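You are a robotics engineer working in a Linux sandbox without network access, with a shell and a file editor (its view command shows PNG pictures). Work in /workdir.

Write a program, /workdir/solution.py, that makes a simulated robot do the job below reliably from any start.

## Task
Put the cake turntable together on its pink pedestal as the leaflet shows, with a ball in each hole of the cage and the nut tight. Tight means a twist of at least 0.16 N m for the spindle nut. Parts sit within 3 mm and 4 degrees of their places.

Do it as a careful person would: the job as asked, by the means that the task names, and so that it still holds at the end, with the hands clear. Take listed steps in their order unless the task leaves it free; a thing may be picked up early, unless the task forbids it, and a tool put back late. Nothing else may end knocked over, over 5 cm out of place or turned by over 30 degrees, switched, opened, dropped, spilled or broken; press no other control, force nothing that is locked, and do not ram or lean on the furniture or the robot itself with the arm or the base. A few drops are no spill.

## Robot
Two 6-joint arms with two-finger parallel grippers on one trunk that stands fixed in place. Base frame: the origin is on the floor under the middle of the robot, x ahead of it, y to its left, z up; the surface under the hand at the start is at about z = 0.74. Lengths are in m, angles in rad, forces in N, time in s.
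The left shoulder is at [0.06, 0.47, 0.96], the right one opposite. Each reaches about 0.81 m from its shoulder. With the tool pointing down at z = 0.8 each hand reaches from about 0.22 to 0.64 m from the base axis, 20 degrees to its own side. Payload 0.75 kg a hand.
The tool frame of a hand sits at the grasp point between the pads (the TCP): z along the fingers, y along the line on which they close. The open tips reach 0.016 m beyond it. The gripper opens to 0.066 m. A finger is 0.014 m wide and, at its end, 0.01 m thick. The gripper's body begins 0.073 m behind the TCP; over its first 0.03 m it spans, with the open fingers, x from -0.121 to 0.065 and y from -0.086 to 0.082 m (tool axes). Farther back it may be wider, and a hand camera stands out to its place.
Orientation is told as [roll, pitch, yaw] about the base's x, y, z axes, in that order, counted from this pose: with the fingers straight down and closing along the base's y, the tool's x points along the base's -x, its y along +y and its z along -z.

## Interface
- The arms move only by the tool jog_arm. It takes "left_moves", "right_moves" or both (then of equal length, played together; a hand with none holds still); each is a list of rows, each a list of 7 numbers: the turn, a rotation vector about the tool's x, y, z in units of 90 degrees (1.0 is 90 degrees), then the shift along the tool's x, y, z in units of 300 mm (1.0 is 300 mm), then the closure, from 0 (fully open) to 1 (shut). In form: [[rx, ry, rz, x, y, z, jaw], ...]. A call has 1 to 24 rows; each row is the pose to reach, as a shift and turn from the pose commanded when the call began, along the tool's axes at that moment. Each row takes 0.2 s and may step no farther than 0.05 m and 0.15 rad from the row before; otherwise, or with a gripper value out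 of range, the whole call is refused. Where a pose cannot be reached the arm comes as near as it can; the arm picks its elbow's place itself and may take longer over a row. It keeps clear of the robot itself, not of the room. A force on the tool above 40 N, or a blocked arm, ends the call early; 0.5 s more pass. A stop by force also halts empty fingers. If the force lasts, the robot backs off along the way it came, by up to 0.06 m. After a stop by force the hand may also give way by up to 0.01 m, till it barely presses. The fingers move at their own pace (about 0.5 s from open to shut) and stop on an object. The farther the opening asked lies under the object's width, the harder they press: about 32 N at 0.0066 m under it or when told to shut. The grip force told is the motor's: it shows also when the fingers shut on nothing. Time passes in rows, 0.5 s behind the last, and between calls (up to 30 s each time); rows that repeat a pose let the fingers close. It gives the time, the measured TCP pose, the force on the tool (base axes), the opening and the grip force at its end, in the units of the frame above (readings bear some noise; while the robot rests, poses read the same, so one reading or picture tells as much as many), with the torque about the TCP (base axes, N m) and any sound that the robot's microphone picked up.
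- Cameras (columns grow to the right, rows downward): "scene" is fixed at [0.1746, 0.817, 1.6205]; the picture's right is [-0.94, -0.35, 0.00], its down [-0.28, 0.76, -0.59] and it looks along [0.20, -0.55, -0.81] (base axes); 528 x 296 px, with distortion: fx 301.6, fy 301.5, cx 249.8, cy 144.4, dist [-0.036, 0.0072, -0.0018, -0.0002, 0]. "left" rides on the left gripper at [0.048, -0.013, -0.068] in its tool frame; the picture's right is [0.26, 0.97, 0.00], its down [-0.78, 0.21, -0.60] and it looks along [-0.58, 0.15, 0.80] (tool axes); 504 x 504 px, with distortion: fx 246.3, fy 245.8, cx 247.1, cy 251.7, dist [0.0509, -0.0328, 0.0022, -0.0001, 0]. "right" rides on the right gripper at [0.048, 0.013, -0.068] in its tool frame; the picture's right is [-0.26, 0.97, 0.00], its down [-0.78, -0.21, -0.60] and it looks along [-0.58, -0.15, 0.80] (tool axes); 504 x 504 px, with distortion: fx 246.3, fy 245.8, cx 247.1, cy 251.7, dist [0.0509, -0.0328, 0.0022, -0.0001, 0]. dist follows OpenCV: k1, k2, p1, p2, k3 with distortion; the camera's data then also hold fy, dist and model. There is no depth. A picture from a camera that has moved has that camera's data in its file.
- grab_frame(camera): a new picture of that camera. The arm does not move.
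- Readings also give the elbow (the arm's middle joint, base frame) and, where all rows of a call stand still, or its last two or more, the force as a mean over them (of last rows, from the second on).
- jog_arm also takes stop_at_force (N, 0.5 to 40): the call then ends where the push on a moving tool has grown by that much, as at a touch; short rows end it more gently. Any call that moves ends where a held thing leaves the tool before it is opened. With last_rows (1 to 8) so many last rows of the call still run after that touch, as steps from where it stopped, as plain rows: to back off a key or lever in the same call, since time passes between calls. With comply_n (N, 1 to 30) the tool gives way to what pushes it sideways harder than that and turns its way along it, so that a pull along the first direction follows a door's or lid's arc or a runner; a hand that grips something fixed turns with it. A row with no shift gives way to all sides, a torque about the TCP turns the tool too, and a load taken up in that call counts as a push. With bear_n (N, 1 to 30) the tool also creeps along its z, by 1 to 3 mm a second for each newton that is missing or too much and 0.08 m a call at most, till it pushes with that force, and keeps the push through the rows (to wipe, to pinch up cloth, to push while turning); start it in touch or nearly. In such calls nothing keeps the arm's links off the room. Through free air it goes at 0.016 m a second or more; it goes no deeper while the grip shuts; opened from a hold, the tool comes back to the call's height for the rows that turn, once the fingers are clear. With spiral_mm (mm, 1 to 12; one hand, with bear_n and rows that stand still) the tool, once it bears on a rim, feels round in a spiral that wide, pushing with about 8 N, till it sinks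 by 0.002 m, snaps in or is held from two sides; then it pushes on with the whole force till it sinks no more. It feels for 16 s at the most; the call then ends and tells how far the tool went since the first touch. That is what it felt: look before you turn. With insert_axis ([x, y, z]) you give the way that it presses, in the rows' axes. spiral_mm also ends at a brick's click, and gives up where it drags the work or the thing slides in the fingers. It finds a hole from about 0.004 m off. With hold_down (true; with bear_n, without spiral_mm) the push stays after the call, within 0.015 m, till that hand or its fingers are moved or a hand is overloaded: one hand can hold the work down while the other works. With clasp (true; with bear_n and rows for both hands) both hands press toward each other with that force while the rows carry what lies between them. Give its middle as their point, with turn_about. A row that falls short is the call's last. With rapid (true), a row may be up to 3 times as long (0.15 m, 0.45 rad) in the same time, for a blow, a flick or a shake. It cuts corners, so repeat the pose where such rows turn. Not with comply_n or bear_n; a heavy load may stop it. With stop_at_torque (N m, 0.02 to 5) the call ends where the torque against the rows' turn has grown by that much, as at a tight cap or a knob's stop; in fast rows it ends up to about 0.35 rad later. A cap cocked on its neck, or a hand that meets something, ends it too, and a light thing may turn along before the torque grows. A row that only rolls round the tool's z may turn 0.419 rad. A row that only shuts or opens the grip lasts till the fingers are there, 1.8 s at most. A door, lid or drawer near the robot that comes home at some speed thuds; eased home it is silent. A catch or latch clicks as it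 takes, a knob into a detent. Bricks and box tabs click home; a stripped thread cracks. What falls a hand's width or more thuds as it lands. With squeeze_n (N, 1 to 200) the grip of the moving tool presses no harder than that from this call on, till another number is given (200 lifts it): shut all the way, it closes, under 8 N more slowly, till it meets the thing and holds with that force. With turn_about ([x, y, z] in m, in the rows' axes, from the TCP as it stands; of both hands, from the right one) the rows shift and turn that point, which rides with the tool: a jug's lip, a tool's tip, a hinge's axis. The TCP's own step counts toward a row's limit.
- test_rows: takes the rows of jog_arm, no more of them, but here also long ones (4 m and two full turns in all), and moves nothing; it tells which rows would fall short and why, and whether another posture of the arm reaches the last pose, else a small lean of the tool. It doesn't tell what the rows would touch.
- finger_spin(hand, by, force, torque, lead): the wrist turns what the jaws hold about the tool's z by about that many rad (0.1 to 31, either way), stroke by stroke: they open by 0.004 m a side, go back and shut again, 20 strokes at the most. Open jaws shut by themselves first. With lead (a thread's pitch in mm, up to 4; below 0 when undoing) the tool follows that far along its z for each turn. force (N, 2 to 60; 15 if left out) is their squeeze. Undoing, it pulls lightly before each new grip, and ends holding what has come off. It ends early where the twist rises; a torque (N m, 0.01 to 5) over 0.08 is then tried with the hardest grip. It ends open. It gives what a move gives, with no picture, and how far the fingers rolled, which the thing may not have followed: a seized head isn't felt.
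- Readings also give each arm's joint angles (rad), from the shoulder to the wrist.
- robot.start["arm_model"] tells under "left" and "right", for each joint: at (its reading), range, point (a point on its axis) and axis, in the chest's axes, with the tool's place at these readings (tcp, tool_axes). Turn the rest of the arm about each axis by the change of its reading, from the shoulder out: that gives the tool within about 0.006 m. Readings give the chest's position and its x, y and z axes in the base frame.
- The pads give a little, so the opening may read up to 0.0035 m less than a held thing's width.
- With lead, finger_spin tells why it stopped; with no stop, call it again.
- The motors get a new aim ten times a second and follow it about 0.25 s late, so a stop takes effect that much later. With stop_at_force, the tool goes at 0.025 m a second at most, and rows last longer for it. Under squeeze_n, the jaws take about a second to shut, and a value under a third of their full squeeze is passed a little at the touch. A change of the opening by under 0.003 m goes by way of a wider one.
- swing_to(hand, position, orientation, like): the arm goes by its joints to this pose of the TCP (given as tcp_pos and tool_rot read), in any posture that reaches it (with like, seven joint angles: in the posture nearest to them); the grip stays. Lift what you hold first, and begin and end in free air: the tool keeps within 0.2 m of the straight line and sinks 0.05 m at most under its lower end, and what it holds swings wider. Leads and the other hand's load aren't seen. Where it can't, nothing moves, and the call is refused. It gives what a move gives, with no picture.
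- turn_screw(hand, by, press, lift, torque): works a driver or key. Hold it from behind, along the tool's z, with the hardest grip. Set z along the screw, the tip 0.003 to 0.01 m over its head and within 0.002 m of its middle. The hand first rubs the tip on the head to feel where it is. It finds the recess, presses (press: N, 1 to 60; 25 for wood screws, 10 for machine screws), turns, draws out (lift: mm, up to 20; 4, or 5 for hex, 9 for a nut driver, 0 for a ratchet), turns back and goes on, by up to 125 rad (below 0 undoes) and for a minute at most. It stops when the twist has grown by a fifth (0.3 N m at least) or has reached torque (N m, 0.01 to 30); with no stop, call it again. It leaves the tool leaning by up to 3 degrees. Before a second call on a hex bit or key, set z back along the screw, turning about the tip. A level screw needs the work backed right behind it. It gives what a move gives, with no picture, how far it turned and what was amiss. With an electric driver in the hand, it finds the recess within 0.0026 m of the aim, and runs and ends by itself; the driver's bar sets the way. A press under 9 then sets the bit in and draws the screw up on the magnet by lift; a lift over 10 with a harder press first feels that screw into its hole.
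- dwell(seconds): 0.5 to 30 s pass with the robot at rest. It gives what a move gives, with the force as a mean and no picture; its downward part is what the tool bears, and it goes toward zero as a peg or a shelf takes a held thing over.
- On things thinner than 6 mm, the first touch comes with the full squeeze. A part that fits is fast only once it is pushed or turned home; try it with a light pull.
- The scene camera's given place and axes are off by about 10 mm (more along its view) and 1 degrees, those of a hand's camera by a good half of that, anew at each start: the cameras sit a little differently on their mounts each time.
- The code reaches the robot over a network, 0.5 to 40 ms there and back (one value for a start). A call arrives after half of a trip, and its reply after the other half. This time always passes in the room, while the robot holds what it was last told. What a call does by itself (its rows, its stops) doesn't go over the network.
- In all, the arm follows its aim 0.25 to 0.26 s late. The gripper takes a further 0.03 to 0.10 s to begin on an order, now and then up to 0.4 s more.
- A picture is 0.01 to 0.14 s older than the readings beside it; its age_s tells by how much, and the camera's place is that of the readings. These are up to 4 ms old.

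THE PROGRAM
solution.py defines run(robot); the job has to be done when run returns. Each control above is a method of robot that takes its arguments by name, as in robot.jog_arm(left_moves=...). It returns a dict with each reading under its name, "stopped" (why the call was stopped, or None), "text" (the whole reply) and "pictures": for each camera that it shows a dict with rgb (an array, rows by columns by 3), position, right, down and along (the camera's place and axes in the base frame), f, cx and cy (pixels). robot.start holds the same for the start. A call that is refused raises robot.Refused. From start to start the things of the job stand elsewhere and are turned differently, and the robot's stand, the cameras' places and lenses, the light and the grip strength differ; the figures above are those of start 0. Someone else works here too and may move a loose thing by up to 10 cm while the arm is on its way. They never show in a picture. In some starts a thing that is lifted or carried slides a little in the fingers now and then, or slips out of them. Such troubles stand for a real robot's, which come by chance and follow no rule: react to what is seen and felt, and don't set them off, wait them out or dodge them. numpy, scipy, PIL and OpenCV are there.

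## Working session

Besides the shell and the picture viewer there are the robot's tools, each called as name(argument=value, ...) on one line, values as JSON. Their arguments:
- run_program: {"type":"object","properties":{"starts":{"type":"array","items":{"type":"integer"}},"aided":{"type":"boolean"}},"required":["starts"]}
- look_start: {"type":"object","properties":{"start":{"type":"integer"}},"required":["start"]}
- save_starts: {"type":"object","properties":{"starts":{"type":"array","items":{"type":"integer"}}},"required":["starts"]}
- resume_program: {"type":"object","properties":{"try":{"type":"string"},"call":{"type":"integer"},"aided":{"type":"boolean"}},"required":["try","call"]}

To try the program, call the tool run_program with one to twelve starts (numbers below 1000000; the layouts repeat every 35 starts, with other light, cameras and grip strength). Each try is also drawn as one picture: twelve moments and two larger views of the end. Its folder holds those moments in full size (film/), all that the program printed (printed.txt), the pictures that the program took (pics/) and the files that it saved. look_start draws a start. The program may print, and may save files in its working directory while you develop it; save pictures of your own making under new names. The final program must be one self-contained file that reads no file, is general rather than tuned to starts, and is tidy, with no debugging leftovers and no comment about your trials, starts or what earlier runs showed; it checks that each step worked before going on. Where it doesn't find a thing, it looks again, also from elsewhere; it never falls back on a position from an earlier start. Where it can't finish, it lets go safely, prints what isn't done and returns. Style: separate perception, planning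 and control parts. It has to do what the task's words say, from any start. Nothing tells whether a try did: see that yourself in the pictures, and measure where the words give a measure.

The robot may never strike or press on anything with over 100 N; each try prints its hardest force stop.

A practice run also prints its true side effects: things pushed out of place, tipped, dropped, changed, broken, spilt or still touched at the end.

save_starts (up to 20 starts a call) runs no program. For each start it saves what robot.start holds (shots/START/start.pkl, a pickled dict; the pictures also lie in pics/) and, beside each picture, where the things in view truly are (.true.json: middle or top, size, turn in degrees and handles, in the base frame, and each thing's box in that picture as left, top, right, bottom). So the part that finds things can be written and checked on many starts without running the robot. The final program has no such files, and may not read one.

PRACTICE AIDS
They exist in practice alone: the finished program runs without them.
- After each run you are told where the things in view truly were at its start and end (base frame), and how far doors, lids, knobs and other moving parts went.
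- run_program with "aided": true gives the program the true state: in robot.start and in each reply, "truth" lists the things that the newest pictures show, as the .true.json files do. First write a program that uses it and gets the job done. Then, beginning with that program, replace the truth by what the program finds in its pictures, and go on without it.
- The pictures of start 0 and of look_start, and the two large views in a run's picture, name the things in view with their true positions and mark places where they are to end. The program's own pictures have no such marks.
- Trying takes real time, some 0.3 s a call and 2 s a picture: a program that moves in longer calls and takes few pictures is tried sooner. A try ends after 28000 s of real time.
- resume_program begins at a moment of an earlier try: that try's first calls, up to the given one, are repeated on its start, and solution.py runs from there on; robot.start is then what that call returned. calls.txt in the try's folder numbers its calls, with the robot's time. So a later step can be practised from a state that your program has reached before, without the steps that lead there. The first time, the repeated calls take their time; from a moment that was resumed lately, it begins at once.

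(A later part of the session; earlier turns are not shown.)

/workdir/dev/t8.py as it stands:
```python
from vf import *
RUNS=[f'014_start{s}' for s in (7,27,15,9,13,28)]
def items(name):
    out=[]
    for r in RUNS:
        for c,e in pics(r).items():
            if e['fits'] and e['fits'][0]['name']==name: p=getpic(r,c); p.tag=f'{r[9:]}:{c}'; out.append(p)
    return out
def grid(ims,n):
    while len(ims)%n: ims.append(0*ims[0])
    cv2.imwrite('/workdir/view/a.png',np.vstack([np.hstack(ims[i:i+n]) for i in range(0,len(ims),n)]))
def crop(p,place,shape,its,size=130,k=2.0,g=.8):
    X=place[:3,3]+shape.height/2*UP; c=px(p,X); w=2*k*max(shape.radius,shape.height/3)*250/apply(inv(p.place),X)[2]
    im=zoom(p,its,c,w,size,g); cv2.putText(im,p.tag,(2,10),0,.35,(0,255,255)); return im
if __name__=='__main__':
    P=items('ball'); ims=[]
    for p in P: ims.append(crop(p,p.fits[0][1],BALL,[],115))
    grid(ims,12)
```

```bash
cd /workdir; cat src/a_geometry.py src/c_planning.py
```

```text
"""Puts the cake turntable together: bush, cage, six balls, disc, nut and platter, in that order.

The joint readings are some degrees off, so each arm is first calibrated with its own camera. Every
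part is then found by fitting its outline to the pictures, and is measured again once it is held.

Parts of this file: geometry, perception, planning, control, and the job itself.
Poses are 4 x 4 matrices in the base frame; lengths are in m and angles in rad.
"""
import itertools
from dataclasses import dataclass

import cv2
import numpy as np
from scipy.optimize import least_squares
from scipy.spatial.transform import Rotation

# ======================================================================================================
# Geometry
# ======================================================================================================

TABLE = 0.740
DOWN = np.diag([-1.0, 1.0, -1.0])
UP = np.array([0.0, 0.0, 1.0])
norm = np.linalg.norm
inv = np.linalg.inv


class Trouble(Exception):
    """A step could not be done."""


def rot_y(angle):
    c, s = np.cos(angle), np.sin(angle)
    return np.array([[c, 0, s], [0, 1, 0], [-s, 0, c]])


def rot_z(angle):
    c, s = np.cos(angle), np.sin(angle)
    return np.array([[c, -s, 0], [s, c, 0], [0, 0, 1]])


def pose(position=(0, 0, 0), rotation=np.eye(3)):
    matrix = np.eye(4)
    matrix[:3, :3], matrix[:3, 3] = rotation, position
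    return matrix


def twist(six):
    """The pose made of a shift and a rotation vector."""
    return pose(six[:3], cv2.Rodrigues(np.array(six[3:6], float))[0])


def untwist(matrix):
    return np.r_[matrix[:3, 3], Rotation.from_matrix(matrix[:3, :3]).as_rotvec()]


def apply(matrix, points):
    return np.asarray(points) @ matrix[:3, :3].T + matrix[:3, 3]


def shifted(matrix, by):
    return pose(matrix[:3, 3] + by, matrix[:3, :3])


def attitude(heading, lean=0.0, roll=0.0):
    """A tool that points down, leaned toward the heading and then rolled about its own axis."""
    return rot_z(heading) @ rot_y(-lean) @ DOWN @ rot_z(roll)


def unit(vectors):
    return vectors / (norm(vectors, axis=-1, keepdims=True) + 1e-12)


def compass(count, first=0.0):
    """Level unit vectors, evenly spread."""
    angles = first + np.arange(count) * 2 * np.pi / count
    return np.c_[np.cos(angles), np.sin(angles), np.zeros(count)]


class Kinematics:
    """One arm's chain, and how far its true joint angles lie from the ones it reports."""

    UPPER, FORE, HAND = np.array([0.0595, 0.0, 0.3]), 0.3, 0.1997
    LOW = np.array([-2.9, -1.7, 0.42, -2.9, 0.15, -2.9])
    HIGH = np.array([2.9, 1.17, 3.0, 2.9, 2.1, 2.9])

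    def __init__(self, shoulder, sign):
        self.shoulder, self.sign = np.array(shoulder, float), sign
        self.errors = np.zeros(12)  # six joint offsets, three kinds of give, a shift of the shoulder

    def forward(self, joints):
        rotation = rot_z(self.sign * joints[0]) @ rot_y(joints[1])
        elbow = self.shoulder + rotation @ self.UPPER
        rotation = rotation @ rot_y(joints[2])
        wrist = elbow + self.FORE * rotation[:, 2]
        rotation = rotation @ rot_z(self.sign * joints[3]) @ rot_y(joints[4]) @ rot_z(self.sign * joints[5])
        return pose(wrist + self.HAND * rotation[:, 2], rotation)

    def inverse(self, tool):
        """Joint angles with the elbow up and the wrist bent forward, or None beyond the reach."""
        wrist = tool[:3, 3] - self.HAND * tool[:3, 2] - self.shoulder
        upper, crank = norm(self.UPPER), np.arctan2(self.UPPER[0], self.UPPER[2])
        cosine = (wrist @ wrist - upper ** 2 - self.FORE ** 2) / (2 * upper * self.FORE)
        if abs(cosine) > 1:
            return None
        bend, waist = np.arccos(cosine), np.arctan2(wrist[1], wrist[0])
        lift = np.arctan2(norm(wrist[:2]), wrist[2]) - np.arctan2(self.FORE * np.sin(bend), upper + self.FORE * cosine)
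        rest = (rot_z(waist) @ rot_y(lift + bend)).T @ tool[:3, :3]
        return np.array([self.sign * waist, lift - crank, bend + crank, self.sign * np.arctan2(rest[1, 2], rest[0, 2]),
                         np.arccos(np.clip(rest[2, 2], -1, 1)), self.sign * np.arctan2(rest[2, 1], -rest[2, 0])])

    @staticmethod
    def levers(joints):
        """How strongly the arm's own weight bears on each joint."""
        fore, (sin_roll, sin_bend), (cos_roll, cos_bend) = joints[1] + joints[2], np.sin(joints[3:5]), np.cos(joints[3:5])
        return np.array([0, np.sin(joints[1] + 0.2) + np.sin(fore), np.sin(fore), -np.sin(fore) * sin_bend * sin_roll,
                         np.sin(fore) * cos_bend + np.cos(fore) * sin_bend * cos_roll, 0])

    def slip(self, joints, errors):
        """True minus reported angles: an offset of each joint, and some give under the weight."""
        return errors[:6] + errors[[6, 6, 7, 8, 8, 8]] * self.levers(joints)

    def true_pose(self, joints, errors=None):
        errors = self.errors if errors is None else errors
        return shifted(self.forward(joints + self.slip(joints, errors)), errors[9:12])

    def joints_for(self, tool):
        """The reported angles at which the tool truly stands at this pose, or None."""
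        true = self.inverse(shifted(tool, -self.errors[9:]))
        if true is None:
            return None
        return true - self.slip(true - self.slip(true, self.errors), self.errors)

    def reaches(self, tool):
        joints = self.joints_for(tool)
        return joints is not None and (joints > self.LOW).all() and (joints < self.HIGH).all()

    def heading_to(self, point):
        return np.arctan2(point[1] - self.shoulder[1], point[0] - self.shoulder[0])

    def between(self, first, last, share):
        """Joint angles part of the way along a straight line of the tool."""
        joints = first + share * (last - first)
        place = (1 - share) * self.forward(first)[:3, 3] + share * self.forward(last)[:3, 3]
        straight = self.inverse(pose(place, self.forward(joints)[:3, :3]))
        return joints if straight is None else straight


# ======================================================================================================
# Planning
# ======================================================================================================

@dataclass
class Grip:
    """How a part is taken from above: which point of its axis goes to which point between the fingers."""
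    height: float
    between: tuple
    ground: float  # the face under the fingertips
    width: float
    opening: float


GRIPS = {
    BUSH: Grip(0.022, (0.003, 0, FINGER_TIP), 0.0, 0.018, 0.040),
    CAGE: Grip(0.0095, (0.003, 0, FINGER_TIP), CAGE_PLATE, 0.0295, 0.048),
    BALL: Grip(0.0095, (0.0025, 0, 0.0085), 0.0, 0.019, 0.034),
    DISC: Grip(0.008, (0.003, 0, FINGER_TIP), 0.0053, 0.040, 0.058),
    NUT: Grip(0.003, (0.001, 0, FINGER_TIP), 0.0, 0.028, 0.044),
}
LEANS = (0.0, 0.08, 0.16, 0.24, 0.32, 0.4, 0.48, 0.56, 0.64, 0.72)
OPEN = 0.066
STROKE, TIGHT = 2.7, 0.33  # the wrist's roll to either side, and the twist that it must come to on the nut
SIDEWAYS = np.array([[0.0, 0, 1], [1, 0, 0], [0, 1, 0]])  # a level tool that points along x and closes up and down


def finger_points(width):
    return np.array([[x, side * (width / 2 + y), FINGER_TIP - back]
                     for side in (1, -1) for back in (0, 0.01, 0.022, 0.036, 0.052, 0.07)
                     for x in np.linspace(FINGER_BACK - 0.35 * back, FINGER_FRONT + 0.21 * back, 3)
                     for y in (0.095 * back, max(0.008, 0.003 + 0.42 * back))])


def body_points():
    rail = itertools.product((-0.035, 0, 0.035), np.linspace(-0.086, 0.086, 9), (-0.073, -0.103))
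    cameras = itertools.product((-0.121, -0.09, -0.06, 0.05, 0.065), (-0.035, -0.012, 0.012, 0.035), (-0.066, -0.103))
    wrist = [0.045 * way + back * UP for way in compass(8) for back in (-0.14, -0.19, -0.24)]
    return np.array([*rail, *cameras, *wrist])


BODY = body_points()


def surface_points(shape):
    return np.array([radius * way + height * UP for radius, bottom, top in shape.bodies
                     for height in (bottom, top) for way in compass(8 + int(radius * 300))])


def clearance(points, things):
    """The least distance from the points to any of the things."""
    middle = points.mean(0)
    reach = norm(points - middle, axis=1).max() + 0.28
    return min([thing.distance(points).min() for thing in things if norm(thing.spot - middle) < reach], default=1.0)


def grasp_pose(shape, spot, rotation):
    """The tool's pose for taking a part that stands at the spot."""
    grip = GRIPS[shape]
    tool = pose(spot + grip.height * UP - rotation @ grip.between, rotation)
    lowest = apply(tool, finger_points(grip.opening))[:, 2].min()
    return shifted(tool, max(0, spot[2] + grip.ground + 0.0015 - lowest) * UP)


def stance_cost(chain, tool, opening, things):
    """How poor a pose is for fine work with a straight way up from it; infinite if it cannot be used."""
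    if not (chain.reaches(tool) and chain.reaches(shifted(tool, 0.05 * UP))):
        return np.inf
    joints, body = chain.joints_for(tool), apply(tool, BODY)
    fingers = clearance(apply(tool, finger_points(opening)), things)
    housing = min(clearance(body, things), body[:, 2].min() - TABLE)
    if fingers < -0.004 or housing < 0.002:
        return np.inf
    crowding = max(0, 1 - fingers / 0.008) ** 2 + max(0, 1 - housing / 0.025) ** 2
    strain = 2 * max(0, 0.55 - joints[4]) + 2 * max(0, 0.8 - joints[2])
    return crowding + strain + 0.03 * joints[5] ** 2 + 0.1 * joints[3] ** 2


def best_grasp(chain, shape, spot, things, leans=LEANS):
    """The cost and pose of the best way to close the fingers round a part at the spot."""
    best = (np.inf, None)
    for lean in leans:
        if 2.5 * lean ** 2 + 0.3 * lean > best[0]:
            break
        for turn in np.arange(-10, 11) * np.pi / 12:
            tool = grasp_pose(shape, spot, attitude(chain.heading_to(spot) + turn, lean))
            cost = stance_cost(chain, tool, GRIPS[shape].opening, things) + 2.5 * lean ** 2 + 0.3 * lean
            if cost < best[0]:
                best = (cost, tool)
    return best


def best_placing(chain, held, spot, opening, things):
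    """The cost and tool pose for standing a round part upright on a spot; held is its pose in the hand."""
    tools = [pose(spot, rot_z(turn)) @ inv(held) for turn in np.arange(36) * np.pi / 18]
    return min(((stance_cost(chain, tool, opening, things), tool) for tool in tools), key=lambda option: option[0])


def best_transfer(chain, thing, spot, things, leans=LEANS):
    """The cost and the grasp with which one arm can take a part and stand it on the spot."""
    others = [other for other in things if other is not thing]
    if thing.shape is BALL:
        cost, tool = best_grasp(chain, BALL, thing.spot, others)
        return cost + best_grasp(chain, BALL, spot, others)[0], tool
    best = (np.inf, None)
    for lean in leans:
        if 2.5 * lean ** 2 + 0.3 * lean > best[0]:
            break
        cost, tool = best_grasp(chain, thing.shape, thing.spot, others, [lean])
        if tool is not None:
            cost += best_placing(chain, inv(tool) @ pose(thing.spot), spot, GRIPS[thing.shape].opening, others)[0]
            best = min(best, (cost, tool), key=lambda option: option[0])
    return best


def relay_spots(thing, giver, taker, things):
    """Free, level spots where one arm can set a part down for the other, best first."""
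    others = [other for other in things if other is not thing]
    spots = np.stack(np.meshgrid(np.arange(0.25, 0.6, 0.01), np.arange(-0.25, 0.25, 0.01), TABLE), -1).reshape(-1, 3)
    ground = [apply(other.place, [*(TRAY_HALF * corner), 0]) for other in things if other.shape is TRAY
              for corner in itertools.product((1, -1), repeat=2)] + [other.spot for other in things]
    hull = cv2.convexHull(np.float32(ground)[:, :2].copy())
    inside = np.array([cv2.pointPolygonTest(hull, (float(x), float(y)), True) for x, y, _ in spots])
    room = np.min([other.distance(spots + 0.008 * UP, True) for other in others] + [inside], 0) - thing.shape.radius
    spots[:, 2] = [floor_at(spot, things) for spot in spots]
    strain = [np.maximum(norm((spots - chain.shoulder)[:, :2], axis=1) - 0.55, 0) for chain in (giver, taker)]
    costs = strain[0] + 2 * strain[1] + 2 * np.maximum(0.03 - room, 0) + 0.02 * norm(spots - thing.spot, axis=1)
    costs += (0.1 if thing.shape is BALL else 0.02) * (spots[:, 2] == TABLE)
    return [spots[index] for index in np.argsort(costs) if room[index] > 0.005][:40:8]


def nut_attitude(chain, spot, roll):
    """A tool that points straight down over the spot, its last joint near the given angle."""
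    return attitude(chain.heading_to(spot), 0, chain.sign * roll)


def headroom(tool, things):
    """How far the gripper's body is from the table and the things."""
    body = apply(tool, BODY)
    return min(clearance(body, things), body[:, 2].min() - TABLE)


def rim_grasp(spot, bearing, dip, depth):
    """The open hand round the platter's rim, the lower finger just under the skirt and in by the depth."""
    rotation = rot_z(bearing) @ rot_y(dip) @ SIDEWAYS
    skirt = spot + rot_z(bearing) @ [RIM[0], 0, SKIRT]
    return pose(skirt - rotation @ [0.003, 0.003 - OPEN / 2, FINGER_TIP - depth], rotation)


def hanging(depth):
    """The pinched platter's pose in the hand: it droops about its skirt till it rests on the lower fingertip."""
    rotation = SIDEWAYS.T @ rot_y(np.arctan2(0.0085, depth))
    return pose([0.003, 0.001, FINGER_TIP - depth - 0.002] - rotation @ RIM, rotation)


def platter_hold(held, peg, engaged, bearing, things):
    """The tool's pose with the socket this far over a peg's top, as level as the gripper's body allows."""
    for tilt in np.arange(0, 0.45, 0.015):
        rotation = rot_z(bearing) @ rot_y(tilt)
        tool = pose(peg - engaged * (rotation[:, 2] if engaged > 0 else UP), rotation) @ inv(held)
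        if headroom(tool, things) > 0.006:
            return tool
    return None


def platter_lift(held, spot, bearing, things):
    """Poses that draw the platter off its post, or up from the tray, with the post's top on the socket's axis."""
    post = SOCKET_DEPTH if spot[2] > TABLE + 0.015 else 0.0
    first = max(0, TABLE + 0.026 - spot[2])
    return [platter_hold(held, spot + post * UP, post - first - rise, bearing, things) for rise in (0, 0.012, 0.024, 0.045)]


def sideways_cost(chain, tools, things):
    """How poor a run of sideways poses is; infinite if one of them cannot be used."""
    if any(tool is None or not chain.reaches(tool) or headroom(tool, things) < 0.004 for tool in tools):
        return np.inf
    joints = np.array([chain.joints_for(tool) for tool in tools])
    strain = np.maximum(0.5 - np.minimum(joints - chain.LOW, chain.HIGH - joints), 0).max(0).sum()
    raised = [thing for thing in things if thing.shape is not TRAY]
    return strain + max(0, 1 - min(clearance(apply(tool, BODY), raised) for tool in tools) / 0.04) ** 2


def best_platter_placing(chain, held, hub, side, things):
    """The cost and bearing for lowering the platter on the hub, the hand coming from the given side."""
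    options = []
    for bearing in chain.heading_to(hub) + side * np.arange(0.3, 2.0, 0.1):
        tools = [platter_hold(held, hub, engaged, bearing, things) for engaged in (-0.04, HUB_TOP - PLATTER_SEAT)]
        if tools[1] is not None:
            tools.append(shifted(tools[1], rot_z(bearing) @ [-0.06, 0, 0.005]))
            tilt = np.arccos(min(1, (tools[1] @ held)[2, 2]))
            options.append((sideways_cost(chain, tools, things) + 3 * tilt, bearing))
    return min(options, default=(np.inf, 0.0))


def best_rim_grasp(chain, platter, hub, things):
    """The side, bearing, dip and depth of the best pinch on the platter's rim; the deeper, the less it droops."""
    others, options = [thing for thing in things if thing is not platter], []
    floor = floor_at(platter.spot, things)
    for side in (1, -1):
        later, _ = best_platter_placing(chain, hanging(0.025), hub, side, others)
        for turn, dip in itertools.product(np.arange(0.5, 1.9, 0.15), np.arange(0.25, 0.62, 0.05)):
            bearing = chain.heading_to(platter.spot) + side * turn
            depth = min(0.042, (platter.spot[2] + SKIRT - floor - 0.002 - 0.013 * np.cos(dip)) / np.sin(dip))
            tool = rim_grasp(platter.spot, bearing, dip, depth)
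            tools = [tool, tool @ pose([0, 0, -depth - 0.02])]
            fingers = min(clearance(apply(tool, finger_points(OPEN)), others) for tool in tools)
            if fingers > 0.002 and np.isfinite(sideways_cost(chain, tools, others)):
                tools += platter_lift(hanging(depth), platter.spot, bearing, others)
                outlying = max(0, apply(tool, -0.2 * UP)[1] - platter.spot[1] - 0.15)
                cost = later + sideways_cost(chain, tools, others) + dip - 30 * depth + 3 * outlying
                options.append((cost, side, bearing, dip, depth))
    cost, *grasp = min(options, default=(np.inf,))
    if not np.isfinite(cost):
        raise Trouble("there is no room to take the platter by its rim")
    return grasp


def within_reach(chain, tool):
    """The pose itself, or the nearest one toward the shoulder that the arm reaches."""
    inward = unit((chain.shoulder - tool[:3, 3]) * [1, 1, 0])
    options = (shifted(tool, way * inward) for way in np.arange(0, 0.2, 0.005))
    return next((option for option in options if chain.reaches(option)), None)


def route(chain, start, end, points, things):
    """Poses that lead up, across and down to the end, as low as keeps the points clear of everything."""
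    best = (-np.inf, [end])
    for inward, rise in itertools.product((0.0, 0.08), (0.0, 0.025, 0.05, 0.08, 0.12)):
        level = max(start[2, 3], end[2, 3]) + rise
        corners = [within_reach(chain, shifted(tool, [-inward, 0, level - tool[2, 3]])) for tool in (start, end)]
        if any(corner is None for corner in corners):
            continue
        first, last = map(chain.joints_for, corners)
        count = 3 + int(norm(end[:3, 3] - start[:3, 3]) / 0.015 + abs(last - first).max() / 0.12)
        swept = [apply(chain.true_pose(chain.between(first, last, share)), points) for share in np.linspace(0, 1, count)]
        room = min(min(clearance(cloud, things), cloud[:, 2].min() - TABLE) for cloud in swept)
        way = [corner for corner, tool in zip(corners, (start, end)) if norm(corner - tool) > 0.003] + [end]
        if room > 0.016:
            return way
        best = max(best, (room, way), key=lambda option: option[0])
    if best[0] < 0:
        raise Trouble("there is no clear way for the hand")
    return best[1]


def viewpoint(chain, target, turn=0.0, lean=0.0, distance=0.17):
    """A pose in which the tool points at the target from a distance, leaned more if the reach asks it."""
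    for more in np.arange(0, 0.7, 0.07):
        rotation = rot_z(chain.heading_to(target)) @ rot_y(-more) @ attitude(turn, lean)
        tool = pose(target - distance * rotation[:, 2], rotation)
        if chain.reaches(tool):
            return tool
    return None
```

```bash
cd /workdir; cat dev/harness.py dev/rec.py dev/off3.py
```

```text
import io as _io, sys as _sys
_SH={v.name:v for v in list(globals().values()) if isinstance(v,Shape)}
class _P(_pk.Pickler):
    def persistent_id(s,o):
        if isinstance(o,Shape) and _SH.get(o.name) is o: return 'S'+o.name
        if isinstance(o,Recorder): return 'robot'
        if isinstance(o,type) and globals().get(o.__name__) is o and o.__module__==Job.__module__: return 'C'+o.__name__
def _dump(job,f):
    job.room.sightings=[]
    for a in job.hands.arms: a.reply={k:v for k,v in a.reply.items() if k!='pictures'}
    _P(open(f,'wb')).dump(job)
def _load(f,robot):
    class U(_pk.Unpickler):
        def persistent_load(s,i): return robot if i=='robot' else _SH[i[1:]] if i[0]=='S' else globals()[i[1:]]
    return U(open(f,'rb')).load()
_LOG=open('dev.txt','w') if 'runs' in __import__('os').getcwd() or 1 else None
_R=[None]
def _say(*a):
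    r=_R[0]; n=r.base+sum(c[0]!='note' for c in r.calls)-1 if r else 0
    print(n,*[np.round(x*1e3,1).tolist() if isinstance(x,np.ndarray) else round(x,3) if isinstance(x,float) else x for x in a],file=_LOG,flush=True)
_fit0=fit
def fit(shape,guess,pictures,doubt,*a,**k):
    f=_fit0(shape,guess,pictures,doubt,*a,**k)
    if _R[0] and _R[0].on and len(pictures)==1:
        _say('  fit',shape.name,f.place[:3,3],'moved',f.place[:3,3]-guess[:3,3],'tilt',f.place[:2,2],float(f.share),f.count) if shape.name not in('holes',"platter's side") or len(k)+len(a)==1 and doubt[0]==.003 else 0
        p=pictures[0]; _R[0].note('fit',name=shape.name,count=f.count,shape=(shape.bodies,shape.edges,shape.walls) if shape.name=='turntable' else None,rel=inv(p.place)@f.place,guess=inv(p.place)@guess,share=f.share,mount=p.camera.mount,gains=p.camera.gains,errors=p.camera.chain.errors,told=p.camera.told)
    return f
_move0=Arm.move
def _move(s,*t,**k):
    r=_move0(s,*t,**k)
    if _R[0].on: _say(' ',s.hand[0],'move',t[-1][:3,3],'lean %.2f'%np.arccos(min(1,-t[-1][2,2])),'miss',s.tool[:3,3]-t[-1][:3,3],'w %.1f'%(s.width*1e3),r or '')
    return r
Arm.move=_move
_open0=Arm.set_opening
def _open(s,w,**k):
    r=_open0(s,w,**k); _say(' ',s.hand[0],'jaw',w,'w %.1f'%(s.width*1e3),s.reply[s.hand+'_grasp_force'],r or ''); return r
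Arm.set_opening=_open
_held0=fit_held
def fit_held(shape,held,picture):
    h=_held0(shape,held,picture); _say('  held',shape.name,*((h[:3,3],h[:3,2],'at',(picture.tool@h)[:3,3],(picture.tool@h)[:2,2]) if h is not None else ['NONE'])); return h
_rough0=roughness
def roughness(p,s):
    r=_rough0(p,s); print(' r %s'%(r if r is None else round(r,2)),end='',file=_LOG); return r
_roll0=Arm.roll
def _roll(s,*a,**k):
    r=_roll0(s,*a,**k); _say('  roll %.3f -> %.3f wind %.2f'%(a[0],s.joints[5],s.wind_up),s.reply[s.hand+'_ft_torque'][2],s.tool[:3,3],s.reply['stopped'] or ''); return r
Arm.roll=_roll
_print=print
def print(*a,**k):
    if 'file' not in k and a and str(a[0]).startswith('Trouble'): _say('!!',*a); a=('[%d]'%(_R[0].base+sum(c[0]!='note' for c in _R[0].calls)-1),a[0][9:70]); k={'end':' '}
    _print(*a,**k)
def run(robot):
    robot=_R[0]=Recorder(robot); robot.base=0; robot.on=False; first=0
    try:
        if RESUME:
            job=_load(f'/workdir/runs/{RESUME[0]}/ck{RESUME[1]}.pkl',robot); first=RESUME[1]; robot.base=job.ncall
        else: job=Job(robot)
        for k,(name,step) in list(enumerate(job.steps()))[first:LAST]:
            job.ncall=robot.base+sum(c[0]!='note' for c in robot.calls)-1; robot.on=k>0
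            _dump(job,f'ck{k}.pkl'); _say('STEP',k,name); t0=_tm.process_time(); ok=job.persist(step); _say('cpu',_tm.process_time()-t0)
            if k==0:
                for t in job.room.things: _say(t.shape.name,t.spot)
            if not ok: print('FAILED',k,name); break
        else:
            job.ncall=robot.base+sum(c[0]!='note' for c in robot.calls)-1; _dump(job,f'ck{k+1}.pkl'); _say('STEP',k+1); print('ok',k)
        if LAST>20: job.persist(job.withdraw)
    except Exception: print(_tb.format_exc()[-600:])
    robot.save()


# ---------------------------------------------------------------- dev harness
import pickle as _pk, time as _tm, traceback as _tb
class Recorder:
    def __init__(s,robot):
        s._r=robot; s.start=robot.start; s.Refused=robot.Refused; s.calls=[('start',{},s._pack(robot.start))]
    def _pack(s,r):
        r=dict(r)
        if r.get('pictures'): r['pictures']={k:{**v,'rgb':cv2.imencode('.png',v['rgb'],[cv2.IMWRITE_PNG_COMPRESSION,1])[1]} for k,v in r['pictures'].items()}
        return r
    def __getattr__(s,n):
        def f(**kw):
            r=getattr(s._r,n)(**kw); s.calls.append((n,kw,s._pack(r))); return r
        return f
    def note(s,tag,**kw): s.calls.append(('note',tag,kw))
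    def save(s): _pk.dump(s.calls,open('log.pkl','wb'))
from t8 import *
import pickle as _pk
exec(''.join(open(f).read() for f in sorted(glob.glob('/workdir/src/[de]_*.py'))))
def ck(run,k=1):
    class U(_pk.Unpickler):
        def persistent_load(s,i): return None if i=='robot' else SH[i[1:]] if i[0]=='S' else globals()[i[1:]]
    return U(open(f'/workdir/runs/{run}/ck{k}.pkl','rb')).load()
def frame(job,s,things=None):
    pl={t.shape.name:t.spot for t in things or job.things if t.shape in (PEDESTAL,CAGE,DISC)}
    A=np.array([where(s,n)[0][:2] for n in pl]); B=np.array([v[:2] for v in pl.values()]); a,b=A-A.mean(0),B-B.mean(0)
    th=np.arctan2((a[:,0]*b[:,1]-a[:,1]*b[:,0]).sum(),(a*b).sum()); R=rot_z(th); return pose(np.r_[B.mean(0),0]-R@np.r_[A.mean(0),0],R)
SURV=[(f'014_start{s}',s) for s in (7,27,15,9,13,28)]+[(f'012_start{s}',s) for s in (0,2,5,31)]
```

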